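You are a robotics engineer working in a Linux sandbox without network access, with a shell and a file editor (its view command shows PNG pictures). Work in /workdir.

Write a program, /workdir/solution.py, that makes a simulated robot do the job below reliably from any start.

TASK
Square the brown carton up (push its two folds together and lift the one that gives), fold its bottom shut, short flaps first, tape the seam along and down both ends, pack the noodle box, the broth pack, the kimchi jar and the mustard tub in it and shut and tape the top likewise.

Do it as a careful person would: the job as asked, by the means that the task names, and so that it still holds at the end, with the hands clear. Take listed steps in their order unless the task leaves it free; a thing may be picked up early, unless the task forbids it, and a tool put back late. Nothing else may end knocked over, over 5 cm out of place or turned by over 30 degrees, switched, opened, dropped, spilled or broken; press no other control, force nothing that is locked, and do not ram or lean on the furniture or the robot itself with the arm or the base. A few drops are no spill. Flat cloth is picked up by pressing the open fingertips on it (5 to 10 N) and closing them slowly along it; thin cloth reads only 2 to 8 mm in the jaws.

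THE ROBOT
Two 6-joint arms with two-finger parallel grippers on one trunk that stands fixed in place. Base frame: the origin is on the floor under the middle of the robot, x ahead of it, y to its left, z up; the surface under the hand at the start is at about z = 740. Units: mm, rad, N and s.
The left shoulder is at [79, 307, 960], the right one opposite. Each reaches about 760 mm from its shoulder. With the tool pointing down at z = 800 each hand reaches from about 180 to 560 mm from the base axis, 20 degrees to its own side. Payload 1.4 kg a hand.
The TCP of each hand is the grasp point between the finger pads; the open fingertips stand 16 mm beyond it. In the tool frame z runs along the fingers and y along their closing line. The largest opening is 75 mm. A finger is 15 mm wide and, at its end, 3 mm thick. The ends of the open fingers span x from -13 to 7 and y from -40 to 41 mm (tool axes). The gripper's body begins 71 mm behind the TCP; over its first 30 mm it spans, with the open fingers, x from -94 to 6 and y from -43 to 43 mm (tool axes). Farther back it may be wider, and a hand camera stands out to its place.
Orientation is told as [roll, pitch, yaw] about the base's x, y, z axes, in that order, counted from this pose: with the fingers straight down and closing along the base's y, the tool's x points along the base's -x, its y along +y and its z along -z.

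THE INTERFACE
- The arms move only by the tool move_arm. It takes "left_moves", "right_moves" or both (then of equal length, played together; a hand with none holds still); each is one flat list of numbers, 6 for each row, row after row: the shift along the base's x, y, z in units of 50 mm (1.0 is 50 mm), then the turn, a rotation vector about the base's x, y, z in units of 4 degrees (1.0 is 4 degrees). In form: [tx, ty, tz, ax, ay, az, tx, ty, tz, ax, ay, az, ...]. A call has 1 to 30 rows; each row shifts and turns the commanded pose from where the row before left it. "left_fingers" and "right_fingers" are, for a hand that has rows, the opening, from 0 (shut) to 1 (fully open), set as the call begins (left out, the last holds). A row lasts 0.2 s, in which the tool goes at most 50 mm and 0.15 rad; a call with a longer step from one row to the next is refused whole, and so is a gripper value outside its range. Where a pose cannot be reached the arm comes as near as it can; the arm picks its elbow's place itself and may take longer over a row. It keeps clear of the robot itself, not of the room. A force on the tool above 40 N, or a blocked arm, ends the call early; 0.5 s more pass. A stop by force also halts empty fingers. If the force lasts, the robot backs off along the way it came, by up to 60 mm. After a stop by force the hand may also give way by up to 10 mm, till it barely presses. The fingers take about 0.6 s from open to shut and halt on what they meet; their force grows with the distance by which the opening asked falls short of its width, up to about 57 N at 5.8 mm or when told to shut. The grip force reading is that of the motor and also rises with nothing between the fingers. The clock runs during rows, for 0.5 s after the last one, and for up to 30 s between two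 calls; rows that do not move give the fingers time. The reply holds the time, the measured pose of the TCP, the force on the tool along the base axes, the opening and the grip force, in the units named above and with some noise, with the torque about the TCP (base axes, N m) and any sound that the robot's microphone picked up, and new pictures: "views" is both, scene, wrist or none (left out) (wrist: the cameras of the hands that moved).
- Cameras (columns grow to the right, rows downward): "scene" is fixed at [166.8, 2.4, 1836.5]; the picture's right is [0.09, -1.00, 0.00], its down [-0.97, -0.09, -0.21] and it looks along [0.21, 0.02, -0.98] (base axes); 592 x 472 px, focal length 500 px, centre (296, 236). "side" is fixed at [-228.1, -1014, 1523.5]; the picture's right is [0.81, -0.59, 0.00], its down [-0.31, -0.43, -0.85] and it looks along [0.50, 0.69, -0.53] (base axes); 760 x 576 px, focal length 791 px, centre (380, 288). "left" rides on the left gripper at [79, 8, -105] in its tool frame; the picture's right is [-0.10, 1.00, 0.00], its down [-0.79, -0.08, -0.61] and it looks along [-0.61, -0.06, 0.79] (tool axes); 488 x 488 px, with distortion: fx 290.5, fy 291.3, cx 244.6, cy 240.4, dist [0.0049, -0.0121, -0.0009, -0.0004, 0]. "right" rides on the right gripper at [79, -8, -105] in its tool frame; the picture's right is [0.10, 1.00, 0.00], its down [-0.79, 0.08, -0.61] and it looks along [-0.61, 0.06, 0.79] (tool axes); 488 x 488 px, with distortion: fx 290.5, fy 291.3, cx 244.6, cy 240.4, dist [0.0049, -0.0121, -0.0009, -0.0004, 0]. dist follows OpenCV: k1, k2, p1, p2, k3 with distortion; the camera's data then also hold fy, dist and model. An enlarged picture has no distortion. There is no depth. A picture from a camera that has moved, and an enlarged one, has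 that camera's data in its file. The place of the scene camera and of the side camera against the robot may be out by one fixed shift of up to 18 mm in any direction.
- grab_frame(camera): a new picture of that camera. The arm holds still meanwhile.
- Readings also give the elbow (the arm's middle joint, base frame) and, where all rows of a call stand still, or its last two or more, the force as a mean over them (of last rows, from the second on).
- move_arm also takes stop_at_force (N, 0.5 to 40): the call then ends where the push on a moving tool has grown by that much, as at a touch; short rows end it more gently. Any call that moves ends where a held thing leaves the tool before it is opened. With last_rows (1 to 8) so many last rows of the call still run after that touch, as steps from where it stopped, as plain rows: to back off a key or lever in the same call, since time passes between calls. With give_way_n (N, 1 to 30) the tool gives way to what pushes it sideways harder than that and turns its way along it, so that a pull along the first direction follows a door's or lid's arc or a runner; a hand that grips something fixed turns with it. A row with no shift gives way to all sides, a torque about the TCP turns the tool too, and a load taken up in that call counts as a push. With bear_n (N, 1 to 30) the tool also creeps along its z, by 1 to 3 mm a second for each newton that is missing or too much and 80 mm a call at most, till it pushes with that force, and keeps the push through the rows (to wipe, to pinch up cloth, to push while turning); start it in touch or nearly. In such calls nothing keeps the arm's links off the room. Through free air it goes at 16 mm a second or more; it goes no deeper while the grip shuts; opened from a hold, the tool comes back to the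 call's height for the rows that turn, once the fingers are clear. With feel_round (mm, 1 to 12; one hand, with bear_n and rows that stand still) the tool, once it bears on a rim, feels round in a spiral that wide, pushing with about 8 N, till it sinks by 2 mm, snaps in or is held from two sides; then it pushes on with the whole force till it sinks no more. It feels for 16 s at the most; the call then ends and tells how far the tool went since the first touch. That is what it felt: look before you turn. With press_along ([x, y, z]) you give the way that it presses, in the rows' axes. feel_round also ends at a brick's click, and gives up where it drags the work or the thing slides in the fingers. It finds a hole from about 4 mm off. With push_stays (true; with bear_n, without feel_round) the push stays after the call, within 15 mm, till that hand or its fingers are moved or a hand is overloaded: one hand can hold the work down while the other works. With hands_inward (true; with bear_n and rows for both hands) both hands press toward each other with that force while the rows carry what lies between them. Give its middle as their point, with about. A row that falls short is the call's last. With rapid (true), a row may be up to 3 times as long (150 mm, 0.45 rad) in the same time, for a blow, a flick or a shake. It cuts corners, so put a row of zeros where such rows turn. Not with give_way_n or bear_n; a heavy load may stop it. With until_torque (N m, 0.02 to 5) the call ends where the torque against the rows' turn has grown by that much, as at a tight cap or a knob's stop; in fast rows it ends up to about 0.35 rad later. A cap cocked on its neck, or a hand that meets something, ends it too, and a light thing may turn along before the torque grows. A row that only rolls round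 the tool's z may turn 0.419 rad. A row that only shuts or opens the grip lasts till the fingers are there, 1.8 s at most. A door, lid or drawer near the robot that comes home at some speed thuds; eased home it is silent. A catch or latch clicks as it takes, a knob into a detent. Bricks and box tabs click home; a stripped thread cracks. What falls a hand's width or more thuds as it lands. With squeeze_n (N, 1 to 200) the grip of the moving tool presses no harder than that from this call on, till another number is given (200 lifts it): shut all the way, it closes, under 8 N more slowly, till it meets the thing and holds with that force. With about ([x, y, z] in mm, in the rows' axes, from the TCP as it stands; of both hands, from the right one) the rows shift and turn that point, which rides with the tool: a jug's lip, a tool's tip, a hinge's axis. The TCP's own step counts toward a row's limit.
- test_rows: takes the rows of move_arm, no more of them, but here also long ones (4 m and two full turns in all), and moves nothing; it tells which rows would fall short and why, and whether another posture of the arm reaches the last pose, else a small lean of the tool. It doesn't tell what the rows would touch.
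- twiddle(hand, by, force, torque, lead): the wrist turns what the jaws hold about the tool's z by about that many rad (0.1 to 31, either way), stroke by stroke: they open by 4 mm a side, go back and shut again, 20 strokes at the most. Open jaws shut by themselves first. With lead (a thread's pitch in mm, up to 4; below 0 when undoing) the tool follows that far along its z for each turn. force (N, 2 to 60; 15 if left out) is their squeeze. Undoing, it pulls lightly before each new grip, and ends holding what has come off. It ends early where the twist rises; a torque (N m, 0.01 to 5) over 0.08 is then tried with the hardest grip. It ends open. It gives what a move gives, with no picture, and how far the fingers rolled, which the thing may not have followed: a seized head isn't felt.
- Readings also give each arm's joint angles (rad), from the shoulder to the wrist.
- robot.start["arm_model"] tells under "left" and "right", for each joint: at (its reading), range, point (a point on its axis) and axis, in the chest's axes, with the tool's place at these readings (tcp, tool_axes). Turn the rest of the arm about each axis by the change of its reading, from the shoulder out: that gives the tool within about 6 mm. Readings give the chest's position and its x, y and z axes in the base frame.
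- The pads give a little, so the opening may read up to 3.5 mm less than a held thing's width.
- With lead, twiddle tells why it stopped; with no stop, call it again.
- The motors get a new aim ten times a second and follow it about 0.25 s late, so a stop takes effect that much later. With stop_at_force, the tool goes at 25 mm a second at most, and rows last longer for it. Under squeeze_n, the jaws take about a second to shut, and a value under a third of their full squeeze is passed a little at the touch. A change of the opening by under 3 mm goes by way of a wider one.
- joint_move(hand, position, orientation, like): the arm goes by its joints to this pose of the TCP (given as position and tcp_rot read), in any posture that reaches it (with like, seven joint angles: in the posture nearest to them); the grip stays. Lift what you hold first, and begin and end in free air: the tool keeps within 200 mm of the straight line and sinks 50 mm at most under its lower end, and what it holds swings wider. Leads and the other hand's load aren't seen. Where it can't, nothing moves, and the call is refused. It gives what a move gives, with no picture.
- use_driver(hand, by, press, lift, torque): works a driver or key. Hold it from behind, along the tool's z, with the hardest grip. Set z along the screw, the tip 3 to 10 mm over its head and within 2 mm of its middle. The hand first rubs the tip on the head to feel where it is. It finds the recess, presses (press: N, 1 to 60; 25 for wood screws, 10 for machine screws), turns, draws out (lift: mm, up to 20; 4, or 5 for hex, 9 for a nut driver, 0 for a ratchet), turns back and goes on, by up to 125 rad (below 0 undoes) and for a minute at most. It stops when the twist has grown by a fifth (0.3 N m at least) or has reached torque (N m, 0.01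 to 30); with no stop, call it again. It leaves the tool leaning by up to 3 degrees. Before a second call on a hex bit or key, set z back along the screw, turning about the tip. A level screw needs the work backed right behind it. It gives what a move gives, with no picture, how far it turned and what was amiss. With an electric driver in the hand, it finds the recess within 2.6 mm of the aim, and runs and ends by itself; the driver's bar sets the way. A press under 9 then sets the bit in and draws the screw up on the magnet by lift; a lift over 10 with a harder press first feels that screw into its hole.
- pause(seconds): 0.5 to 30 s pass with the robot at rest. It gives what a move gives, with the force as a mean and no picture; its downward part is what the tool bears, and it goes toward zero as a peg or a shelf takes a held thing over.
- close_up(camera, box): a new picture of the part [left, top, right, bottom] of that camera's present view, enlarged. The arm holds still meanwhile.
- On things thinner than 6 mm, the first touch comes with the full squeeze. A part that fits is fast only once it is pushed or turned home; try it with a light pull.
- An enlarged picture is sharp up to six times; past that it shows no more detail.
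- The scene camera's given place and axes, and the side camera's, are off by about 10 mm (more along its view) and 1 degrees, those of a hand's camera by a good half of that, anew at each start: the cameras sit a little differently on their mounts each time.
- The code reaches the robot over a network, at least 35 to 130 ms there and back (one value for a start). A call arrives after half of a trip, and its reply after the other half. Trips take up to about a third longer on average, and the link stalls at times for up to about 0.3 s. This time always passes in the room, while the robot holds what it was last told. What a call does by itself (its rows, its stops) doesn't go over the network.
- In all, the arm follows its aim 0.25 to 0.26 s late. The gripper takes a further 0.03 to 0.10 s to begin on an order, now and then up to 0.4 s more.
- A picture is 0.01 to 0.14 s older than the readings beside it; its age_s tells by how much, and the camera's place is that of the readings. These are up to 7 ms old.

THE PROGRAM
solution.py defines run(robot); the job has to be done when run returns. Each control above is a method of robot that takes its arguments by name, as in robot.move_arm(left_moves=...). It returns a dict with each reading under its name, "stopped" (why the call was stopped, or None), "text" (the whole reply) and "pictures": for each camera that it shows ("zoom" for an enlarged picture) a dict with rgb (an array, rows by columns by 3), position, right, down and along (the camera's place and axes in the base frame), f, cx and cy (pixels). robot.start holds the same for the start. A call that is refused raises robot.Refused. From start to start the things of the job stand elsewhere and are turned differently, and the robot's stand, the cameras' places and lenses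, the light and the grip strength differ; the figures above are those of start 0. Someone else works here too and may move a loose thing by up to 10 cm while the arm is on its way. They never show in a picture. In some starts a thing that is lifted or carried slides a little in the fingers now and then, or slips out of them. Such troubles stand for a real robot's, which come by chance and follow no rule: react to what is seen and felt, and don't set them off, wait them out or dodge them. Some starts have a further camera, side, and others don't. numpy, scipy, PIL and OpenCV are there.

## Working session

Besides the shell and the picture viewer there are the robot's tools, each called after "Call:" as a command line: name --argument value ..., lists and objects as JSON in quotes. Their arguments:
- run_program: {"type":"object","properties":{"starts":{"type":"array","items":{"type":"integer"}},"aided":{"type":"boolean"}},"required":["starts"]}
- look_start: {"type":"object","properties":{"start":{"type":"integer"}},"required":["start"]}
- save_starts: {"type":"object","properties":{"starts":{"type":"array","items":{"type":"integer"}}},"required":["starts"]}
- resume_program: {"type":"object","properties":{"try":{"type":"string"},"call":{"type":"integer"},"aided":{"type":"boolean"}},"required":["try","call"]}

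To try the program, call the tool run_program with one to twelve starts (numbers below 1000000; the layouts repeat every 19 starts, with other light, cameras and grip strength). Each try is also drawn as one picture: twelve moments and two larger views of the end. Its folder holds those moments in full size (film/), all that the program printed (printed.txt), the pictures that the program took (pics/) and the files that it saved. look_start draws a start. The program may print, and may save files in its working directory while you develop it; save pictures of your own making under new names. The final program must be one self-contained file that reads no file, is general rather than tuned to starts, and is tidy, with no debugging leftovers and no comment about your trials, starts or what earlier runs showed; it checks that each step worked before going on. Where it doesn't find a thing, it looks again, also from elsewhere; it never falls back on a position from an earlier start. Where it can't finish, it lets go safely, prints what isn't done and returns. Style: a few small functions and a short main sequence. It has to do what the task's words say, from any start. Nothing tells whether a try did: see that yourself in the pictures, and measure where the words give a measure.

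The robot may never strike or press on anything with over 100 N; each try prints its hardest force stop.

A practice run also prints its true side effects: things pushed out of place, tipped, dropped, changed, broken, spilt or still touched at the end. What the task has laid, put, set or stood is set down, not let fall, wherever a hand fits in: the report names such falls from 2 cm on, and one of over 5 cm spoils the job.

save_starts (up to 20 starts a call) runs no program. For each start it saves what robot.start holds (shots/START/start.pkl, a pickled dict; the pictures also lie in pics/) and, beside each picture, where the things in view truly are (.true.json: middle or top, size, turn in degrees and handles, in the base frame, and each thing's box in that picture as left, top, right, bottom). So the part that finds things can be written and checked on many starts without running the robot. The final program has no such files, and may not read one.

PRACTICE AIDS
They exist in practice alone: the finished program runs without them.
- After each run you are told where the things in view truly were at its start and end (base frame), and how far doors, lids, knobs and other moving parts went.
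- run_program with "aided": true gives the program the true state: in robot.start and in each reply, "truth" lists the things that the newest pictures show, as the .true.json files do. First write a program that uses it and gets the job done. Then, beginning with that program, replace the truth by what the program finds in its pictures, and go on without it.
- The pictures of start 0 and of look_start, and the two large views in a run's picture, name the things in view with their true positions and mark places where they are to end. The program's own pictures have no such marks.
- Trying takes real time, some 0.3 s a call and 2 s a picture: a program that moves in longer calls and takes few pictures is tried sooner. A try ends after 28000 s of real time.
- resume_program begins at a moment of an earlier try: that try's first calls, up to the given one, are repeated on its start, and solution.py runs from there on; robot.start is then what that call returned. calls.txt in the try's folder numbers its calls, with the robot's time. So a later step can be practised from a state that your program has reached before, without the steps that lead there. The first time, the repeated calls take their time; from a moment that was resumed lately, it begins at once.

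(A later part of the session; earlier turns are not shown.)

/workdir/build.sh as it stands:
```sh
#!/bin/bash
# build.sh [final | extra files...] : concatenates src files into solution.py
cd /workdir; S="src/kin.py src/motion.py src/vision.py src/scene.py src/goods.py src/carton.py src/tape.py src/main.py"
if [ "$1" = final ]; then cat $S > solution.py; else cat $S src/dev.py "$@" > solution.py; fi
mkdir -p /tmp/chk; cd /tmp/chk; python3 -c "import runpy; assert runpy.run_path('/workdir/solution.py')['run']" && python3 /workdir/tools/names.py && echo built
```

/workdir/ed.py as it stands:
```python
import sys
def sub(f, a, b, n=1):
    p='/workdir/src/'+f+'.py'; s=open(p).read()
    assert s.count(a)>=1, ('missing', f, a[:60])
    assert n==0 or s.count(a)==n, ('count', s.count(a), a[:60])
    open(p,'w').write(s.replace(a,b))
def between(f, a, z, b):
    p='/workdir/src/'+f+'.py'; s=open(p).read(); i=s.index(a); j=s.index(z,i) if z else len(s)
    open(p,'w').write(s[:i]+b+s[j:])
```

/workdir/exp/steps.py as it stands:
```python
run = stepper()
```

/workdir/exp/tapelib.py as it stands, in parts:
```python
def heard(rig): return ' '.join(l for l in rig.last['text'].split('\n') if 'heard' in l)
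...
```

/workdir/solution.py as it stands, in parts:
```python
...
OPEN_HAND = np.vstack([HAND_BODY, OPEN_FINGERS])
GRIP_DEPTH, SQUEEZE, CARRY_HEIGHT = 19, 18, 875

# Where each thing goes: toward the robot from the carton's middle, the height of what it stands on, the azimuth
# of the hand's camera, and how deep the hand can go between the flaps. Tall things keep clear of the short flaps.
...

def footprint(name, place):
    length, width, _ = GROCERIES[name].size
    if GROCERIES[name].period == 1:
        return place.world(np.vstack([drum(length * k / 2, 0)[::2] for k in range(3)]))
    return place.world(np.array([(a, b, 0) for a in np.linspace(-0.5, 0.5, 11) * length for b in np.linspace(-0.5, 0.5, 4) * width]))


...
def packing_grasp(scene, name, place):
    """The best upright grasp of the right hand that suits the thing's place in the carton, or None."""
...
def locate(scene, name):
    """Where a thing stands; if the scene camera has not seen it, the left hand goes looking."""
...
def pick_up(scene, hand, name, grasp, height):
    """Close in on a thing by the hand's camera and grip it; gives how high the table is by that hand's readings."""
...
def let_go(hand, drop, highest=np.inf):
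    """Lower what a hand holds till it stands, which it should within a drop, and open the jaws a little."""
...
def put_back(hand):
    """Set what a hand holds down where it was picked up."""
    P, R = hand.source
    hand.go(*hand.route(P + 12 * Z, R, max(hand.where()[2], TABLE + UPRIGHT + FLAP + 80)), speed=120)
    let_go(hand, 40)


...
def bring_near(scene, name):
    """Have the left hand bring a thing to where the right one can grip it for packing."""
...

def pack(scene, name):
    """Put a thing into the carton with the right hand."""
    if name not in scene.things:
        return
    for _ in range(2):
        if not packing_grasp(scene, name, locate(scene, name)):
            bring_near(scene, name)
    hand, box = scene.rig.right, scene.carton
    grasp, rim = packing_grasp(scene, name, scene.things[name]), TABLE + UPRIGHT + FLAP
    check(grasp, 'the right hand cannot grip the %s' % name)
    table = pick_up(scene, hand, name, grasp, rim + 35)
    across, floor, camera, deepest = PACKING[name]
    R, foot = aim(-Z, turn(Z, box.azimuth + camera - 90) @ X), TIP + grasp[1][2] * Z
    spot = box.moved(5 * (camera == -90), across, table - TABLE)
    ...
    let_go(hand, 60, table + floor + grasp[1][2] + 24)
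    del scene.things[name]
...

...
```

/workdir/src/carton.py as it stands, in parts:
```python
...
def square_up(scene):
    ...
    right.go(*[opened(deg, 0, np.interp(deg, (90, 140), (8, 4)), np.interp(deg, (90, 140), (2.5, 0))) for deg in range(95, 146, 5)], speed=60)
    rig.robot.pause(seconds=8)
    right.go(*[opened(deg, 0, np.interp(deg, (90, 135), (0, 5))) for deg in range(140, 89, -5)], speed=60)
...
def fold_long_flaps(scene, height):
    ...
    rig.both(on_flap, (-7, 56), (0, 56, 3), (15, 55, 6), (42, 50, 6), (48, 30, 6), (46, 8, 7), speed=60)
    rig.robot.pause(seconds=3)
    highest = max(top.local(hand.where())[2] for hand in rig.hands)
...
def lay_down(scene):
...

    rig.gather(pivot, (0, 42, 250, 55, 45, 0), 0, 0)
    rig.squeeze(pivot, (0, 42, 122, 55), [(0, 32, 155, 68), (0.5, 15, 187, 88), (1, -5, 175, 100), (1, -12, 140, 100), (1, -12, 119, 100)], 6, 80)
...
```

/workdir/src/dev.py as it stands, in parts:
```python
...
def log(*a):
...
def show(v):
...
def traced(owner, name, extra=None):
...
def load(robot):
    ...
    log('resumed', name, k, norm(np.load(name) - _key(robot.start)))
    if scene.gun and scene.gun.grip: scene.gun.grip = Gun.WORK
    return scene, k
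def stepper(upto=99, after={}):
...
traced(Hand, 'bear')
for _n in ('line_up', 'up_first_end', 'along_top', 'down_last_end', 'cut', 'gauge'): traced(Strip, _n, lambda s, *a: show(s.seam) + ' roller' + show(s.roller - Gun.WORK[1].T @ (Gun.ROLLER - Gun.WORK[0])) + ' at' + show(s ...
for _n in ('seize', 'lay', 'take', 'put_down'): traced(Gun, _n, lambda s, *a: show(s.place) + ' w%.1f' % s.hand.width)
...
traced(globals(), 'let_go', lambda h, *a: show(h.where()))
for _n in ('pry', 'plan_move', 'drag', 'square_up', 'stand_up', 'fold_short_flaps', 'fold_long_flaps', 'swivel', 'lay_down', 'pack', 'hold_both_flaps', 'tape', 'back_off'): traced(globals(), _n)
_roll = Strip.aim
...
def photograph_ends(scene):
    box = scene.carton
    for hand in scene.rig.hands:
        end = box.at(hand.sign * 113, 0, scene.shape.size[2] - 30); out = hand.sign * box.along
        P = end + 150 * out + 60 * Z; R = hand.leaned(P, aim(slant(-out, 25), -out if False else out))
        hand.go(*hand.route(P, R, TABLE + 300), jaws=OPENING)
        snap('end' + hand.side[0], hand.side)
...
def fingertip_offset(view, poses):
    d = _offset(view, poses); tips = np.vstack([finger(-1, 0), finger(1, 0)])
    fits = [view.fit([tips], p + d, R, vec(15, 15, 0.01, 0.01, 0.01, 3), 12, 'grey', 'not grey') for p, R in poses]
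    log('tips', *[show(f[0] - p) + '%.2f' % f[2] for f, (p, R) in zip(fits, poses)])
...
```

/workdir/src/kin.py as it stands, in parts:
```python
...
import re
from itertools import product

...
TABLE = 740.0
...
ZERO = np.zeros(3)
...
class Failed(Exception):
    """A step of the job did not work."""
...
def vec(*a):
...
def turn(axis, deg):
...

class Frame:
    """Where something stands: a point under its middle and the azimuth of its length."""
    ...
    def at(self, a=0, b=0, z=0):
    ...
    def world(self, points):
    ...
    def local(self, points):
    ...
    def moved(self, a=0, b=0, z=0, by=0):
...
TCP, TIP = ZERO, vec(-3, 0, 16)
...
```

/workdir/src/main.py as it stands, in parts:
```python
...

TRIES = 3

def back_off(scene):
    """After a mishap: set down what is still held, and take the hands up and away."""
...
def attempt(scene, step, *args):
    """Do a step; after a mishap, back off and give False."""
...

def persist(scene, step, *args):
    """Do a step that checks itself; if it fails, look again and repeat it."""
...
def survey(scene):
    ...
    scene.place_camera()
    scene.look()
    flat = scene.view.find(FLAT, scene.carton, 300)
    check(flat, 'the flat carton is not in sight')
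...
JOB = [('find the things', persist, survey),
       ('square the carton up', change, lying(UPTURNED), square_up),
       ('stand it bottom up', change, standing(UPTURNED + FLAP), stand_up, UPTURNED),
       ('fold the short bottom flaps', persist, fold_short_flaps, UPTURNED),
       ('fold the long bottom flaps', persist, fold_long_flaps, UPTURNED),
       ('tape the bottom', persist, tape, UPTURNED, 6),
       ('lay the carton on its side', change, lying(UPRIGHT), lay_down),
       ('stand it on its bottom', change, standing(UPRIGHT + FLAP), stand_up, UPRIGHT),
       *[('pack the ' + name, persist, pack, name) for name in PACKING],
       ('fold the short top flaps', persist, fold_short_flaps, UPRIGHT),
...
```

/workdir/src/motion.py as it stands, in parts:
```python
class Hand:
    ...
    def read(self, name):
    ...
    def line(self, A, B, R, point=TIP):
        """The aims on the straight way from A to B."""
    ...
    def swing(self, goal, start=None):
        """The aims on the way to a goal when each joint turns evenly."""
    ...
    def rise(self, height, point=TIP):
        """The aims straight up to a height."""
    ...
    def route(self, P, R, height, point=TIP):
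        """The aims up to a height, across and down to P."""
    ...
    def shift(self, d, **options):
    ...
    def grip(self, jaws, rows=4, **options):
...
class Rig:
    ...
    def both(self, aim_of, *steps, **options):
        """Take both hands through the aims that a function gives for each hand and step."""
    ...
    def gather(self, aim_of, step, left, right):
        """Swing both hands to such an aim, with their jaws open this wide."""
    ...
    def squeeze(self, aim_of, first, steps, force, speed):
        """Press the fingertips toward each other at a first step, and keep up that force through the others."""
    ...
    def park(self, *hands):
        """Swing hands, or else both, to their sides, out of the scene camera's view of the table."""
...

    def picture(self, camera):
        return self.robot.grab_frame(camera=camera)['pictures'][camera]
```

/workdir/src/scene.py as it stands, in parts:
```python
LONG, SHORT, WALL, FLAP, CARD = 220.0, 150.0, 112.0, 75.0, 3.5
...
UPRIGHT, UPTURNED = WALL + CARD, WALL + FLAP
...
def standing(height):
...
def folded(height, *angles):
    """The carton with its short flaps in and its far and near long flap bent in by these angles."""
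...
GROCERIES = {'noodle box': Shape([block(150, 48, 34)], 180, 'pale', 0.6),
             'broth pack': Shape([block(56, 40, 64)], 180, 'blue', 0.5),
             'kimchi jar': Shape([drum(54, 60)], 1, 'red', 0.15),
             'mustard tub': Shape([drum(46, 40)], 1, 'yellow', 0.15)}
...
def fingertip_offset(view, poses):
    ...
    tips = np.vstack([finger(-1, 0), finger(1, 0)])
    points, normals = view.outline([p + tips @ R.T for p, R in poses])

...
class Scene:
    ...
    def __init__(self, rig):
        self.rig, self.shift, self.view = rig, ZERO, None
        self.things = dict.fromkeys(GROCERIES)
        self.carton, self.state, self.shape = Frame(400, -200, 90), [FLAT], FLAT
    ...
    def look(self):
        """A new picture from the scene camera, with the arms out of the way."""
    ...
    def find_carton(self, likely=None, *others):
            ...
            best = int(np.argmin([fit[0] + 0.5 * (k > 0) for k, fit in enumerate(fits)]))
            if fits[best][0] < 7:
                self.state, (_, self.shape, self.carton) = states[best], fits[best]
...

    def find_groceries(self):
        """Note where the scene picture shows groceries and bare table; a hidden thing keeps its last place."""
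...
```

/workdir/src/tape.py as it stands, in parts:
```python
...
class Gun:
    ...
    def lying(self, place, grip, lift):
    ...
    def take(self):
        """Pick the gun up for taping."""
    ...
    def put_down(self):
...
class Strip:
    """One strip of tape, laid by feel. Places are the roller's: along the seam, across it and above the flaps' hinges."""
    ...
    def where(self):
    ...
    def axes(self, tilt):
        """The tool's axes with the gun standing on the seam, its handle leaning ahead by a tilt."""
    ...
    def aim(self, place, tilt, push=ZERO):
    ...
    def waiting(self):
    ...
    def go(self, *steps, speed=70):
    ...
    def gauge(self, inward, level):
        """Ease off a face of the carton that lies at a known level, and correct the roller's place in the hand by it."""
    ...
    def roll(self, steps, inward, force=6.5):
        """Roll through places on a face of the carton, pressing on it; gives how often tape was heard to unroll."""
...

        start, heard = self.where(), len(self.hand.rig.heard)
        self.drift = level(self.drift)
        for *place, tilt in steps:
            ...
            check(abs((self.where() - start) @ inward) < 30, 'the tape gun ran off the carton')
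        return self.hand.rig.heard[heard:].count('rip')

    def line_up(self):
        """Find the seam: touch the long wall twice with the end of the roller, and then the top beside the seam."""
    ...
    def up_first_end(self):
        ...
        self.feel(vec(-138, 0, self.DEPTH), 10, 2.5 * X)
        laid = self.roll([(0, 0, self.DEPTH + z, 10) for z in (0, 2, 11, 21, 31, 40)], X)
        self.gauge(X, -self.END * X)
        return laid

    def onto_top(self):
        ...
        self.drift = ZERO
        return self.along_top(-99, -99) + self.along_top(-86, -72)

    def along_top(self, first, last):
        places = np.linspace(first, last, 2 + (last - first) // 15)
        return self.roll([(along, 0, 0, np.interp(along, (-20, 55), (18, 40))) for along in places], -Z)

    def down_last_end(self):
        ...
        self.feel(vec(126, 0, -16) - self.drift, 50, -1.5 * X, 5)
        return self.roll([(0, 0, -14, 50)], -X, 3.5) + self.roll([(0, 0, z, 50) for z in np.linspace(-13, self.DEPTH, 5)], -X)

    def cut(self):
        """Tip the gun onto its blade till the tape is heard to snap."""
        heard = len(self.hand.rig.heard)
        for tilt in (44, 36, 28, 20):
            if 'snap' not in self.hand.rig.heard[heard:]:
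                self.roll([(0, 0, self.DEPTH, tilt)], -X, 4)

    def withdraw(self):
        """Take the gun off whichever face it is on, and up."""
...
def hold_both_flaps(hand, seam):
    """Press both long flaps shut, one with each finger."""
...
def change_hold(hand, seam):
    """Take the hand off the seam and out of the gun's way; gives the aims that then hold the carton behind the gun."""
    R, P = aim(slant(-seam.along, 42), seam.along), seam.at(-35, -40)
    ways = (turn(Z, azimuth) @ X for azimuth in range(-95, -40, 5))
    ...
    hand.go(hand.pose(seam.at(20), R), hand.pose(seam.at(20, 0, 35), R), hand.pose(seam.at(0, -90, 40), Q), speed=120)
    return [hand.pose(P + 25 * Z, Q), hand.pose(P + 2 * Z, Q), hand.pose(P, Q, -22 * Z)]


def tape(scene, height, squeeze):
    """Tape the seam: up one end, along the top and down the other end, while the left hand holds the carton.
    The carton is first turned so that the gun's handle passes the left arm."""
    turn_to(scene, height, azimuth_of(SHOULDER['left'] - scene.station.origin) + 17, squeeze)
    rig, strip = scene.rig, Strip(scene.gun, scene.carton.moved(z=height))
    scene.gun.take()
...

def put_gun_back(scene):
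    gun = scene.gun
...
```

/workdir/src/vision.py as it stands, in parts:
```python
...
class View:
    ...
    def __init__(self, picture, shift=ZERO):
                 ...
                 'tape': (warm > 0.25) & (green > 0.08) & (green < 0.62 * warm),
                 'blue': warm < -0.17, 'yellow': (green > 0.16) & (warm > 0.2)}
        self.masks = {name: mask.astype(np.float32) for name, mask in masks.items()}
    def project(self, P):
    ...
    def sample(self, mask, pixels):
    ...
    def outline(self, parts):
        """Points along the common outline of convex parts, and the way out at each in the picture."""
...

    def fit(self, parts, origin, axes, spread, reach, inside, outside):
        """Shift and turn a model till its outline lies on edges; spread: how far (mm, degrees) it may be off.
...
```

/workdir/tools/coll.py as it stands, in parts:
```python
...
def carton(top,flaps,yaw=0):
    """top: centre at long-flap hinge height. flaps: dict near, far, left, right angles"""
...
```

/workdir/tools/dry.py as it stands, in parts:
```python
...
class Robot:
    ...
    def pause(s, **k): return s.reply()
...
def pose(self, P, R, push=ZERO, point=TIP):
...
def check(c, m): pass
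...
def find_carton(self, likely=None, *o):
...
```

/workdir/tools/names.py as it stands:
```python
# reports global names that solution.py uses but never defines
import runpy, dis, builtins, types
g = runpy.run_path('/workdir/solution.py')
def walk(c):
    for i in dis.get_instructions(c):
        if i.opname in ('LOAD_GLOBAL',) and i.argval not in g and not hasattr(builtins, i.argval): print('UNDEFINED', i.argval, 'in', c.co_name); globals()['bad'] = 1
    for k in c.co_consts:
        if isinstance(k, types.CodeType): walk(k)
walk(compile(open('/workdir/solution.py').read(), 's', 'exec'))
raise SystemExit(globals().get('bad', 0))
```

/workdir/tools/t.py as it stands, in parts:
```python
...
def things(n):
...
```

```bash
cd /workdir; cp -r src old/src_069; cat > /tmp/e1.py <<'E'
exec(open('/workdir/ed.py').read())
# --- rig
sub('motion', """    def picture(self, camera):""", """    def pause(self, seconds):
        self.last = self.robot.pause(seconds=seconds)

    def listen(self, sound):
        \"\"\"How often a sound was heard since the last listening.\"\"\"
        count, self.heard = self.heard.count(sound), []
        return count

    def picture(self, camera):""")
sub('carton', "rig.robot.pause(seconds=8)", "rig.pause(8)", 2)
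sub('carton', "rig.robot.pause(seconds=3)", "rig.pause(3)")
# --- vision
sub('vision', "'blue': warm < -0.17, 'yellow': (green > 0.16) & (warm > 0.2)}", "'blue': warm < -0.17, 'yellow': (green > 0.16) & (warm > 0.2), 'warmth': warm}")
sub('vision', """    def fit(self, parts,""", """    def slide(self, points, normals, offsets, mask, step):
        \"\"\"The offset that puts most points of an outline on the border of a mask, and their share.\"\"\"
        pixels = self.project(points + offsets[:, None])
        shares = (self.sample(mask, pixels - step * normals) * (1 - self.sample(mask, pixels + step * normals))).mean(1)
        return offsets[shares.argmax()], shares.max()

    def fit(self, parts,""")
between('scene', "    points, normals = view.outline([p + tips", "    fits = [view.fit", """    rough, _ = view.slide(*view.outline([p + tips @ R.T for p, R in poses]), grid(48, 48, 3), 'grey', 2)
""")
sub('kin', "class Frame:", """def grid(length, width, step):
    \"\"\"Level offsets of up to a length and a width either way.\"\"\"
    return np.array(list(product(np.arange(-length, length + 0.1, step), np.arange(-width, width + 0.1, step), [0])))


class Frame:""")
sub('scene', "if fits[best][0] < 7:", "if fits[best][0] < 8.5:")
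sub('scene', """    def find_groceries(self):""", """    def shows_tape(self):
        \"\"\"Whether the last picture shows tape all along the middle of the carton's top.\"\"\"
        points = np.array([[self.carton.at(a, b, self.shape.size[2]) for a in range(-90, 91, 10)] for b in (0, -50, 50)])
        seam, *beside = self.view.sample('warmth', self.view.project(points))
        return np.percentile(seam - np.mean(beside, 0), 20) > 0.12

    def find_inside(self, shape, place):
        \"\"\"Where near a place a thing stands in the carton, by the far edges of its top; or None.\"\"\"
        def fitted(by):
            points, normals = self.view.outline([place.moved(by=by).world(shape.parts[0])])
            top = points[:, 2] > place.origin[2] + shape.size[2] - 1
            return self.view.slide(points[top], normals[top], grid(36, 24, 1.5) @ self.carton.axes.T, shape.colour, 1.2)

        offset, share = max(map(fitted, (0, -3, 3, -6, 6)), key=lambda fit: fit[1])
        return place.origin + offset if share > 0.3 else None

    def find_groceries(self):""")
sub('scene', "        self.rig, self.shift, self.view = rig, ZERO, None\n", "        self.rig, self.shift, self.error, self.view = rig, ZERO, ZERO, None\n")
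# --- packing
between('goods', "# Where each thing goes", "def footprint", """# Where each thing goes: toward the robot from the carton's middle, the height of what it stands on, how far it may
# be off along the carton for the short flaps to pass, the azimuth of the hand's camera, and how deep the hand can go.
Berth = namedtuple('Berth', 'across floor play camera deepest')
PACKING = {'noodle box': Berth(-20, 8, 28, -90, 37), 'broth pack': Berth(-20, 42, 9, -90, 37),
           'kimchi jar': Berth(45, 4, 13, 180, 58), 'mustard tub': Berth(44, 64, 7, 180, 58)}


""")
sub('kin', "from itertools import product", "from collections import namedtuple\nfrom itertools import product")
between('goods', "def pack(scene, name):", None, '''def find_packed(scene, name):
    berth = PACKING[name]
    return scene.find_inside(GROCERIES[name], scene.carton.moved(0, berth.across, berth.floor, 90 * (name == 'broth pack')))


def stow(scene, name, R, foot, table, error):
    """Lower a thing to its berth, allowing for an error of the hand's readings; gives where these put it."""
    hand, berth = scene.rig.right, PACKING[name]
    spot, height = scene.carton.at(0, berth.across, table - TABLE) - error, (foot - TIP)[2]
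    over = spot + (max(berth.floor, berth.deepest - height) + 35) * Z
    hand.go(*hand.line(vec(*spot[:2], max(min(hand.where(foot)[2], table + UPRIGHT + 25), over[2])), over, R, foot), speed=100)
    let_go(hand, 60, table + berth.floor + height + 24)
    scene.things.pop(name, None)
    left_at = hand.where(foot)
    hand.go(*hand.rise(RIM + 35), speed=120)
    scene.find_carton()
    return left_at


def take_again(hand, name, P, R, foot):
    """Grip a thing in the carton where the hand left it, and lift it a little."""
    hand.go(*hand.route(P + 30 * Z, R, RIM + 35, TIP + (foot - TIP)), jaws=hand.width + 5)
    hand.go(hand.pose(P + 3 * Z, R, point=foot), speed=60)
    hand.grip(0, rows=7, squeeze_n=SQUEEZE)
    hand.holds, hand.source = name, (hand.where(), R)
    hand.shift(20 * Z, speed=60)


def pack(scene, name):
    """Put a thing into the carton with the right hand, look where it came to stand, and set that right."""
    if name not in scene.things or (scene.things[name] is None and find_packed(scene, name) is not None):
        scene.things.pop(name, None)
        return
    for _ in range(2):
        if not packing_grasp(scene, name, locate(scene, name)):
            bring_near(scene, name)
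    hand, box, berth = scene.rig.right, scene.carton, PACKING[name]
    grasp = packing_grasp(scene, name, scene.things[name])
    check(grasp, 'the right hand cannot grip the %s' % name)
    table, error = pick_up(scene, hand, name, grasp, RIM + 35), scene.error
    R, foot = aim(-Z, turn(Z, box.azimuth + berth.camera - 90) @ X), TIP + grasp[1][2] * Z
    hand.go(*hand.route(box.at(0, berth.across / 2, UPRIGHT + 45) - error, R, RIM + 25, foot), speed=150)
    for tries_left in (2, 1, 0):
        left_at, seen = stow(scene, name, R, foot, table, error), find_packed(scene, name)
        if seen is None:
            return
        error = (seen - left_at) * (1, 1, 0)
        if abs(scene.carton.local(seen)[0]) < berth.play or not tries_left:
            break
        take_again(hand, name, left_at, R, foot)
    if berth.floor < 10:
        scene.error = error
''')
sub('goods', "TIP + (foot - TIP)), jaws", "foot), jaws")
sub('goods', "GRIP_DEPTH, SQUEEZE, CARRY_HEIGHT = 19, 18, 875", "GRIP_DEPTH, SQUEEZE, CARRY_HEIGHT, RIM = 19, 18, 875, TABLE + UPRIGHT + FLAP")
sub('goods', "max(hand.where()[2], TABLE + UPRIGHT + FLAP + 80)", "max(hand.where()[2], RIM + 80)")
# --- turning over
between('carton', "    rig.gather(pivot, (0, 42, 250", None, '''    rig.gather(pivot, (0, 36, 250, 55, 45, 0), 0, 0)
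    steps = [(0, 33, 163, 64), (0.5, 27, 194, 78), (1, 20, 182, 88), (1, 18, 152, 88), (1, 0, 136, 95), (1, -22, 116, 100)]
    rig.squeeze(pivot, (0, 36, 134, 55), steps, 6, 80)
    rig.both(pivot, (1, -22, 250, 75, 50, 0))
    scene.carton = scene.station.moved(b=15)


def turn_over(scene):
    """Lay the carton on its side and stand it on its taped bottom, as far as the camera shows that to be needed."""
    on_side, on_end = lying(UPRIGHT), standing(UPRIGHT + FLAP)
    for _ in range(2 * TRIES + 1):
        if scene.state is on_side:
            attempt(scene, stand_up, UPRIGHT)
            scene.find_carton(on_end, on_side)
        elif scene.shows_tape():
            attempt(scene, lay_down)
            scene.find_carton(on_side, on_end)
        else:
            return
    raise Failed('the carton would not turn over')
''')
# --- tape
sub('tape', """        \"\"\"Roll through places on a face of the carton, pressing on it; gives how often tape was heard to unroll.\"\"\"""", """        \"\"\"Roll through places on a face of the carton, pressing on it.\"\"\"""")
sub('tape', "        start, heard = self.where(), len(self.hand.rig.heard)\n", "        start = self.where()\n")
sub('tape', "        return self.hand.rig.heard[heard:].count('rip')\n", "")
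sub('tape', """        laid = self.roll([(0, 0, self.DEPTH + z, 10) for z in (0, 2, 11, 21, 31, 40)], X)
        self.gauge(X, -self.END * X)
        return laid
""", """        self.roll([(0, 0, self.DEPTH + z, 10) for z in (0, 2, 11, 21, 31, 40)], X)
        self.gauge(X, -self.END * X)
""")
sub('tape', "        return self.along_top(-99, -99) + self.along_top(-86, -72)\n", "        self.along_top(-99, -99)\n        self.along_top(-86, -72)\n")
sub('tape', "        return self.roll([(along, 0, 0,", "        self.roll([(along, 0, 0,")
sub('tape', "        return self.roll([(0, 0, -14, 50)], -X, 3.5) + self.roll([(0, 0, z, 50) for z in np.linspace(-13, self.DEPTH, 5)], -X)\n",
 "        self.roll([(0, 0, -14, 50)], -X, 3.5)\n        self.roll([(0, 0, z, 50) for z in np.linspace(-13, self.DEPTH, 5)], -X, 6)\n")
between('tape', "        heard = len(self.hand.rig.heard)\n        for tilt", "    def withdraw", """        for tilt in (44, 36, 28, 20):
            if 'snap' not in self.hand.rig.heard:
                self.roll([(0, 0, self.DEPTH, tilt)], -X, 4)

""")
sub('tape', "seam.at(-35, -40)", "seam.at(-35, -14)")
sub('tape', "hand.pose(P, Q, -22 * Z)]", "hand.pose(P, Q, 3 * seam.along - 23 * Z)]")
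between('tape', "    rig, strip = scene.rig, Strip(", "def put_gun_back", """    rig, strip, shut = scene.rig, Strip(scene.gun, scene.carton.moved(z=height)), standing(height + CARD)
    scene.state = shut + folded(height, 49, 49)
    scene.gun.take()
    rig.right.go(*rig.right.swing(strip.waiting()), speed=150)
    try:
        lay_strip(rig, strip)
    finally:
        strip.withdraw()
        rig.left.go(*rig.left.rise(TABLE + height + 75), speed=100)
        rig.park(rig.left)
        rig.right.go(strip.waiting())
    check(rig.listen('snap'), 'the tape was not cut')
    scene.gun.put_down()
    scene.find_carton(shut)
    check(scene.shows_tape(), 'no tape is seen on the seam')


""")
sub('tape', '''def tape(scene, height, squeeze):
    """Tape the seam: up one end, along the top and down the other end, while the left hand holds the carton.
    The carton is first turned so that the gun's handle passes the left arm."""
''', '''def lay_strip(rig, strip):
    """Up one end, along the top and down the other end, while the left hand holds the carton.
    The tape is heard to rip off the roll once for each two centimetres that stick."""
    hold_both_flaps(rig.left, strip.seam)
    strip.line_up()
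    rig.listen('rip')
    strip.up_first_end()
    check(rig.listen('rip') >= 2, 'the tape did not stick to the first end')
    strip.onto_top()
    check(rig.listen('rip') >= 1, 'the tape did not stick to the flaps')
    hold = change_hold(rig.left, strip.seam)
    strip.along_top(-57, 55)
    rig.left.go(*hold, speed=60)
    strip.along_top(68, 97)
    check(rig.listen('rip') >= 6, 'the tape did not stick along the seam')
    strip.down_last_end()
    check(rig.listen('rip') >= 2, 'the tape did not stick to the last end')
    strip.cut()


def tape(scene, height, squeeze):
    """Turn the carton so that the gun's handle will pass the left arm, and tape its seam."""
''')
# --- main
sub('main', """    for hand in scene.rig.hands:
        if hand.holds and hand.width > 15:
            put_back(hand) if hand.holds in GROCERIES else scene.gun.put_down()
""", """    scene.rig.pause(1)
    for hand in scene.rig.hands:
        if hand.holds and hand.width > 15:
            put_back(hand) if hand.holds in GROCERIES else scene.gun.put_down()
        elif hand.holds in scene.things:
            scene.things[hand.holds] = None
""")
sub('main', """       ('lay the carton on its side', change, lying(UPRIGHT), lay_down),
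       ('stand it on its bottom', change, standing(UPRIGHT + FLAP), stand_up, UPRIGHT),
""", """       ('turn the carton over', once, turn_over),
""")
sub('main', "def persist(", '''def once(scene, step):
    step(scene)


def persist(''')
sub('main', "TRIES = 3", "TRIES = 4")
# --- dev
sub('dev', "for _n in ('pry',", "traced(globals(), 'find_packed'); traced(globals(), 'stow', lambda s, *a: show(s.error)); traced(globals(), 'take_again'); traced(Rig, 'listen'); traced(Scene, 'shows_tape')\nfor _n in ('pry',")
sub('dev', "for _n in ('line_up', 'up_first_end', 'along_top', 'down_last_end', 'cut', 'gauge')", "for _n in ('line_up', 'down_last_end', 'gauge')")
E
python3 /tmp/e1.py && ./build.sh exp/steps.py; cat tools/dry.py | head -60
```

```text
built
# dry run: how far pose() has to leave the wanted orientation, over stations
exec(open('/workdir/tools/off.py').read())
import traceback, collections
ROWS = set(); WORST = collections.OrderedDict()
class Robot:
    Refused = KeyError
    def __init__(s):
        s.pose = {side: chain(side, vec(sg * 1.1, -0.25, 1.65, 1.35, 0, 0))[1] for side, sg in (('left', 1), ('right', -1))}
        s.start = s.reply()
    def reply(s):
        d = {'text': 'heard: rip rip snap', 'stopped': None, 't': 0}
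        for side, (p, R) in s.pose.items():
            d[side + '_position'] = p; d[side + '_tcp_rot'] = Rotation.from_matrix(R @ DOWN.T).as_euler('xyz'); d[side + '_grip_width'] = 22
        return d
    def move_arm(s, **k):
        if 'hands_inward' in k: ROWS.add(len(k['left_moves']) // 6)
        for side in s.pose:
            p, R = s.pose[side]
            for r in np.reshape(k.get(side + '_moves', []), (-1, 6)):
                p, R = p + 50 * r[:3], cv2.Rodrigues(r[3:] * 4 * RAD)[0] @ R
            s.pose[side] = p, R
        return s.reply()
    def pause(s, **k): return s.reply()
_pose = Hand.pose
def pose(self, P, R, push=ZERO, point=TIP):
    out = _pose(self, P, R, push, point)
    st = [f for f in traceback.extract_stack() if f.filename == 'sol']
    if st[-1].name in ('sync',): return out
    q = posture(self.side, P, R, point); hinges, (p, Q) = chain(self.side, q)
    forces = [(P, push), (p + Q @ self.centre, self.weight * Z)]
    bend = vec(*[sum(axis @ np.cross(at - place, f) for at, f in forces) for axis, place in hinges]) / STIFFNESS
    q0 = joints(self.side, P - R @ point, R) + bend
    p, Q = chain(self.side, posture(self.side, P, R, point, bend))[1]
    a, e = norm(rotvec(Q @ R.T)) / RAD, norm(p + Q @ point - P)
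    key = next(f for f in st[::-1] if f.name in TOPS); key = '%s:%d %s' % (key.name, key.lineno - FIRST[key.name], self.side[0])
    j = int(np.argmin(np.minimum(q0 - LIMITS[:, 0], LIMITS[:, 1] - q0)))
    if a > WORST.get(key, (LIM,))[0]: WORST[key] = (a, e, j + 1)
    return out
Hand.pose = pose
LIM = 4
TOPS = 'stand_up fold_short_flaps fold_long_flaps swivel lay_down take put_down hold_both_flaps change_hold line_up up_first_end onto_top along_top down_last_end cut withdraw tape square_up pry drag pack'.split()
FIRST = {}
for i, l in enumerate(_src.split('\n')):
    m = re.match(r'\s*def (\w+)', l)
    if m: FIRST[m[1]] = i + 1
def check(c, m): pass
def clear(*a, **k): pass
Hand.bear = lambda s, P, R, push, point=TIP, tries=6: (s.go(s.pose(P, R, push, point)), P + 12 * unit(push))[1]
def find_carton(self, likely=None, *o):
    self.rig.park(); self.state = likely or self.state; return self.carton
Scene.find_carton = find_carton
def trial(x, y, err=0, steps='stand short long tape lay stand2 short2 long2 tape2'):
    WORST.clear()
    sc = Scene(Rig(Robot())); sc.station = Frame(x, y, 90); sc.carton = sc.station
    gun = sc.gun = Gun.__new__(Gun); gun.scene, gun.hand = sc, sc.rig.right
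    gun.home = Frame(x - 30, y - 340); gun.place = gun.ready_place()
    def seize(grip):
        gun.grip = grip; gun.hand.go(gun.lying(gun.place, grip, 0)); gun.hand.weight, gun.hand.centre = 3.8, grip[1].T @ (gun.WEIGHT_AT - grip[0])
    gun.seize = seize
    def turn_(scene, h, az, f):
```

```bash
cd /workdir; cat > /tmp/e2.py <<'E'
exec(open('/workdir/ed.py').read())
sub('main', '''def once(scene, step):
    step(scene)


''', '')
sub('main', "once, turn_over", "turn_over")
sub('goods', "R, RIM + 35, foot), jaws", "R, RIM + 15, foot), jaws")
sub('dev', "    if scene.gun and scene.gun.grip:", "    scene.look()\n    if scene.gun and scene.gun.grip:")
E
python3 /tmp/e2.py; ./build.sh exp/steps.py; sed -n 60,100p tools/dry.py; sed -i 's/^Scene.find_carton = find_carton/Scene.find_carton = find_carton; Scene.shows_tape = lambda s: True/' tools/dry.py; python3 tools/dry.py 2>&1 | tail -30
```

```text
built
    def turn_(scene, h, az, f):
        swivel(scene, h, scene.station.moved(by=az + err - 90), f)
    globals()['turn_to'] = turn_
    todo = dict(stand=lambda: stand_up(sc, UPTURNED), short=lambda: fold_short_flaps(sc, UPTURNED), long=lambda: fold_long_flaps(sc, UPTURNED), tape=lambda: tape(sc, UPTURNED, 6),
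                lay=lambda: lay_down(sc), stand2=lambda: stand_up(sc, UPRIGHT), short2=lambda: fold_short_flaps(sc, UPRIGHT), long2=lambda: fold_long_flaps(sc, UPRIGHT), tape2=lambda: tape(sc, UPRIGHT, 9))
    out = []
    for s in steps.split():
        WORST.clear(); todo[s]()
        if WORST: out.append('  %-7s ' % s + '; '.join('%s %.0f°%s J%d' % (k, a, ' %.0fmm' % e if e > 2 else '', j) for k, (a, e, j) in WORST.items()))
    print((x, y, err), round(azimuth_of(SHOULDER['left'] - sc.station.origin) + 19)); print('\n'.join(out))
if __name__ == '__main__':
    for x, y in ((370, -190), (400, -170), (430, -147), (400, -100)):
        for e in (-4, 4): trial(x, y, e)
    print(sorted(ROWS))
(370, -190, 4) 141
  short   fold_short_flaps:11 r 10° J6; fold_short_flaps:12 r 6° J6; fold_short_flaps:15 r 12° J4
  tape    tape:6 r 12° J4; tape:13 r 12° J4
  short2  fold_short_flaps:11 r 9° J6; fold_short_flaps:12 r 6° J6; fold_short_flaps:15 r 7° J6
  tape2   tape:6 r 12° J4; along_top:2 r 6° J3; down_last_end:1 r 4° J4; down_last_end:6 r 5° J3; tape:13 r 12° J4
(400, -170, -4) 145
  short   fold_short_flaps:11 r 6° J4; fold_short_flaps:15 r 9° J4
  short2  fold_short_flaps:11 r 5° J6
(400, -170, 4) 145
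  short   fold_short_flaps:11 r 6° J4; fold_short_flaps:15 r 9° J4
  tape    swivel:14 r 5° J4; tape:6 r 7° J4; tape:13 r 7° J4
  lay     swivel:12 r 5° J4
  short2  fold_short_flaps:11 r 5° J6
  tape2   tape:6 r 7° J4; down_last_end:1 r 6° J4; tape:13 r 7° J4
(430, -147, -4) 149
  short   fold_short_flaps:15 r 6° J4
  long    fold_long_flaps:14 l 5° J3
  tape    swivel:14 r 5° J3
  lay     swivel:12 r 5° J3
(430, -147, 4) 149
  short   fold_short_flaps:15 r 6° J4
  long    fold_long_flaps:14 l 5° J3
  tape    swivel:14 r 8° J4
  lay     swivel:12 r 8° J4
  tape2   along_top:2 r 5° J4; down_last_end:1 r 7° J4
(400, -100, -4) 149

(400, -100, 4) 149

[20, 21]
```

```bash
cd /workdir; cat > exp/steps2.py <<'E'
def _ends(scene):
    if int(os.getcwd().split('start')[-1]) % 3 == 1:
        try: photograph_ends(scene)
        except Exception as e: log('ends failed', e); back_off(scene)
run = stepper(after={13: _ends})
E
./build.sh exp/steps2.py
```

```text
built
```

Call:
run_program --starts '[21,25,26,28,29,31,32,33,34,35,38,39]' --aided true

```text
start 21: the program ran to its end; ended at 697 s after 422 calls; force stops 0; side effects: tape gun is still touched; picture: runs/070_start21/film.png
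truly, at the start (base frame, mm): brown carton middle [384.0, -237.0, 742.0], turned -85.0 degrees; noodle box middle [444.0, 47.0, 757.0], turned 0.0 degrees; brown carton inside top [335.0, -241.0, 818.0], turned -85.0 degrees; broth pack middle [268.0, -35.0, 772.0], turned -41.0 degrees; kimchi jar middle [452.0, -50.0, 770.0], turned -175.0 degrees; mustard tub middle [586.0, 57.0, 760.0], turned -150.0 degrees; tie ring middle [308.0, 385.0, 746.0], turned -45.0 degrees; brown carton back bottom flap middle [303.0, -394.0, 751.0], turned to 0.0 degrees (shut 90.0, open 0.0); brown carton back wall middle [397.0, -386.0, 751.0], turned to 178.0 degrees (shut 90.0, open 0.0); brown carton right bottom flap middle [310.0, -429.0, 744.0], turned to -0.0 degrees (shut 90.0, open 0.0); brown carton front bottom flap middle [291.0, -244.0, 742.0], turned to 0.0 degrees (shut 90.0, open 0.0); brown carton left bottom flap middle [292.0, -209.0, 748.0], turned to 0.0 degrees (shut 90.0, open 0.0); brown carton right wall middle [400.0, -421.0, 744.0], turned to 2.0 degrees (shut 90.0, open 0.0); brown carton left wall middle [381.0, -202.0, 748.0], turned to 2.0 degrees (shut 90.0, open 0.0); splash pan middle [325.0, 210.0, 749.0], turned -78.0 degrees; brown carton back top flap middle [490.0, -378.0, 751.0], turned to 0.0 degrees (shut 90.0, open 0.0)
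truly, at the end (base frame, mm): brown carton middle [352.0, -235.0, 871.0], turned -38.0 degrees; noodle box middle [476.0, 155.0, 757.0], turned 30.0 degrees; brown carton inside top [399.0, -174.0, 921.0], turned -38.0 degrees; broth pack middle [257.0, 89.0, 772.0], turned -41.0 degrees; kimchi jar middle [499.0, 80.0, 770.0], turned -175.0 degrees; mustard tub middle [586.0, 57.0, 760.0], turned -150.0 degrees; brown carton left bottom flap middle [343.0, -132.0, 922.0], turned to 92.5 degrees (shut 90.0, open 0.0); brown carton front bottom flap middle [375.0, -205.0, 927.0], turned to 90.4 degrees (shut 90.0, open 0.0); red tape gun middle [302.0, -208.0, 1128.0], turned -85.0 degrees; brown carton back bottom flap middle [428.0, -148.0, 927.0], turned to 90.4 degrees (shut 90.0, open 0.0); brown carton left wall middle [314.0, -107.0, 871.0], turned to 87.5 degrees (shut 90.0, open 0.0); brown carton back wall middle [452.0, -118.0, 871.0], turned to 92.5 degrees (shut 90.0, open 0.0); brown carton right bottom flap middle [461.0, -221.0, 921.0], turned to 94.1 degrees (shut 90.0, open 0.0); brown carton left top flap middle [314.0, -107.0, 782.0], turned to 0.0 degrees (shut 90.0, open 0.0); brown carton right wall middle [490.0, -246.0, 871.0], turned to 87.5 degrees (shut 90.0, open 0.0); brown carton back top flap middle [451.0, -119.0, 778.0], turned to 1.6 degrees (shut 90.0, open 0.0)
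truly, parts that move: brown carton back bottom flap turns from 90 (shut) to 0 (open) degrees: 0 at the start, -30.4 to 90.5 on the way, 90.4 at the end; brown carton back wall turns from 90 (shut) to 0 (open) degrees: 178 at the start, 45 to 178 on the way, 92.5 at the end; brown carton right bottom flap turns from 90 (shut) to 0 (open) degrees: -0 at the start, -0 to 156.2 on the way, 94.1 at the end; brown carton front bottom flap turns from 90 (shut) to 0 (open) degrees: 0 at the start, 0 to 90.4 on the way, 90.4 at the end; brown carton left bottom flap turns from 90 (shut) to 0 (open) degrees: 0 at the start, 0 to 153.8 on the way, 92.5 at the end; brown carton right wall turns from 90 (shut) to 0 (open) degrees: 2 at the start, 2 to 135.1 on the way, 87.5 at the end; brown carton left wall turns from 90 (shut) to 0 (open) degrees: 2 at the start, 2 to 135.1 on the way, 87.5 at the end; brown carton back top flap turns from 90 (shut) to 0 (open) degrees: 0 at the start, -0.9 to 3.4 on the way, 1.6 at the end
Mishap: stopped in row 7 (right hand): the held thing left the tool; the commanded pose is now the measured one
Mishap: the fingers missed the tape gun
Mishap: a pose was out of reach

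start 25: the program ran to its end; ended at 573 s after 268 calls; force stops 0; side effects: carton back bottom is still touched; carton front bottom is still touched; picture: runs/070_start25/film.png
truly, at the start (base frame, mm): brown carton middle [396.0, -35.0, 742.0], turned -90.0 degrees; noodle box middle [411.0, 259.0, 757.0], turned -8.0 degrees; brown carton inside top [346.0, -35.0, 818.0], turned -90.0 degrees; broth pack middle [429.0, 158.0, 772.0], turned -113.0 degrees; kimchi jar middle [604.0, 205.0, 770.0], turned -64.0 degrees; mustard tub middle [568.0, 332.0, 760.0], turned -113.0 degrees; brown carton front bottom flap middle [302.0, -35.0, 742.0], turned to 0.0 degrees (shut 90.0, open 0.0); brown carton left bottom flap middle [306.0, 0.0, 748.0], turned to 0.0 degrees (shut 90.0, open 0.0); brown carton back bottom flap middle [301.0, -185.0, 751.0], turned to 0.0 degrees (shut 90.0, open 0.0); brown carton left wall middle [396.0, 0.0, 748.0], turned to 2.0 degrees (shut 90.0, open 0.0); tie ring middle [358.0, 585.0, 746.0], turned -45.0 degrees; brown carton right bottom flap middle [305.0, -220.0, 744.0], turned to -0.0 degrees (shut 90.0, open 0.0); brown carton back wall middle [395.0, -185.0, 751.0], turned to 178.0 degrees (shut 90.0, open 0.0); splash pan middle [375.0, 410.0, 749.0], turned -78.0 degrees; brown carton right wall middle [395.0, -221.0, 744.0], turned to 2.0 degrees (shut 90.0, open 0.0); brown carton left top flap middle [486.0, -1.0, 748.0], turned to 0.0 degrees (shut 90.0, open 0.0)
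truly, at the end (base frame, mm): brown carton middle [284.0, 43.0, 850.0], turned -117.0 degrees; noodle box middle [365.0, 110.0, 757.0], turned -3.0 degrees; broth pack middle [302.0, 196.0, 772.0], turned -108.0 degrees; kimchi jar middle [604.0, 205.0, 770.0], turned -64.0 degrees; mustard tub middle [568.0, 332.0, 760.0], turned -113.0 degrees; kimchi pot middle [165.0, -745.0, 763.0], turned -90.0 degrees; tie ring middle [358.0, 585.0, 746.0], turned -45.0 degrees; pickled radish pot middle [255.0, -745.0, 763.0], turned -90.0 degrees; splash pan middle [375.0, 410.0, 749.0], turned -78.0 degrees; bean sprout pot middle [345.0, -745.0, 763.0], turned -90.0 degrees; brown carton left top flap middle [325.0, 188.0, 929.0], turned to -18.1 degrees (shut 90.0, open 0.0); black bean pot middle [165.0, -835.0, 763.0], turned -90.0 degrees; brown carton left wall middle [276.0, 178.0, 855.0], turned to 89.9 degrees (shut 90.0, open 0.0); seaweed pot middle [255.0, -835.0, 763.0], turned -90.0 degrees; brown carton back top flap middle [216.0, 121.0, 998.0], turned to -1.0 degrees (shut 90.0, open 0.0); brown carton back wall middle [170.0, 121.0, 916.0], turned to 90.1 degrees (shut 90.0, open 0.0)
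truly, parts that move: brown carton front bottom flap turns from 90 (shut) to 0 (open) degrees: 0 at the start, -1.4 to 90.9 on the way, 90.5 at the end; brown carton left bottom flap turns from 90 (shut) to 0 (open) degrees: 0 at the start, 0 to 151.6 on the way, 92.6 at the end; brown carton back bottom flap turns from 90 (shut) to 0 (open) degrees: 0 at the start, -27.8 to 91.1 on the way, 90.5 at the end; brown carton left wall turns from 90 (shut) to 0 (open) degrees: 2 at the start, 2 to 135 on the way, 89.9 at the end; brown carton right bottom flap turns from 90 (shut) to 0 (open) degrees: -0 at the start, -0 to 160.5 on the way, 94.9 at the end; brown carton back wall turns from 90 (shut) to 0 (open) degrees: 178 at the start, 45 to 178 on the way, 90.1 at the end; brown carton right wall turns from 90 (shut) to 0 (open) degrees: 2 at the start, 2 to 135 on the way, 89.9 at the end; brown carton left top flap turns from 90 (shut) to 0 (open) degrees: 0 at the start, -18.1 to 11.8 on the way, -18.1 at the end
Mishap: the right hand met nothing under it

start 26: the program ran to its end; ended at 1075 s after 505 calls; force stops 0; side effects: none; picture: runs/070_start26/film.png
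truly, at the start (base frame, mm): brown carton middle [450.0, -175.0, 742.0], turned -90.0 degrees; noodle box middle [385.0, 100.0, 757.0], turned -2.0 degrees; brown carton inside top [400.0, -175.0, 818.0], turned -90.0 degrees; broth pack middle [310.0, -22.0, 772.0], turned 151.0 degrees; kimchi jar middle [523.0, 57.0, 770.0], turned 16.0 degrees; mustard tub middle [563.0, 163.0, 760.0], turned 17.0 degrees; brown carton left bottom flap middle [360.0, -140.0, 748.0], turned to 0.0 degrees (shut 90.0, open 0.0); brown carton front bottom flap middle [356.0, -175.0, 742.0], turned to 0.0 degrees (shut 90.0, open 0.0); tie ring middle [358.0, 435.0, 746.0], turned -45.0 degrees; brown carton left wall middle [450.0, -140.0, 748.0], turned to 2.0 degrees (shut 90.0, open 0.0); brown carton back bottom flap middle [356.0, -325.0, 751.0], turned to 0.0 degrees (shut 90.0, open 0.0); brown carton back wall middle [450.0, -325.0, 751.0], turned to 178.0 degrees (shut 90.0, open 0.0); splash pan middle [375.0, 260.0, 749.0], turned -78.0 degrees; brown carton left top flap middle [540.0, -140.0, 748.0], turned to 0.0 degrees (shut 90.0, open 0.0); brown carton front top flap middle [544.0, -175.0, 742.0], turned to 0.0 degrees (shut 90.0, open 0.0); brown carton back top flap middle [544.0, -325.0, 751.0], turned to 0.0 degrees (shut 90.0, open 0.0)
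truly, at the end (base frame, mm): brown carton middle [457.0, -92.0, 797.0], turned -40.0 degrees; noodle box middle [427.0, -139.0, 764.0], turned 139.0 degrees; brown carton inside top [407.0, -151.0, 748.0], turned -40.0 degrees; broth pack middle [424.0, -142.0, 813.0], turned 49.0 degrees; kimchi jar middle [376.0, -186.0, 773.0], turned -95.0 degrees; mustard tub middle [383.0, -180.0, 823.0], turned -93.0 degrees; tie ring middle [358.0, 435.0, 746.0], turned -45.0 degrees; red tape gun middle [466.0, -553.0, 769.0], turned 7.0 degrees; brown carton back wall middle [362.0, -213.0, 797.0], turned to 92.6 degrees (shut 90.0, open 0.0); splash pan middle [375.0, 260.0, 749.0], turned -78.0 degrees; brown carton back top flap middle [387.0, -184.0, 853.0], turned to 90.1 degrees (shut 90.0, open 0.0)
truly, parts that move: brown carton left bottom flap turns from 90 (shut) to 0 (open) degrees: 0 at the start, 0 to 160.5 on the way, 89.7 at the end; brown carton front bottom flap turns from 90 (shut) to 0 (open) degrees: 0 at the start, -1.3 to 90.5 on the way, 90.1 at the end; brown carton left wall turns from 90 (shut) to 0 (open) degrees: 2 at the start, 2 to 135.1 on the way, 87.4 at the end; brown carton back bottom flap turns from 90 (shut) to 0 (open) degrees: 0 at the start, -33 to 90.5 on the way, 90 at the end; brown carton back wall turns from 90 (shut) to 0 (open) degrees: 178 at the start, 45 to 178 on the way, 92.6 at the end; brown carton left top flap turns from 90 (shut) to 0 (open) degrees: 0 at the start, 0 to 161.6 on the way, 97.5 at the end; brown carton front top flap turns from 90 (shut) to 0 (open) degrees: 0 at the start, -32.2 to 90.5 on the way, 90.5 at the end; brown carton back top flap turns from 90 (shut) to 0 (open) degrees: 0 at the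 start, -0.3 to 90.4 on the way, 90.1 at the end

start 28: the program ran to its end; ended at 451 s after 219 calls; force stops 0; side effects: none; picture: runs/070_start28/film.png
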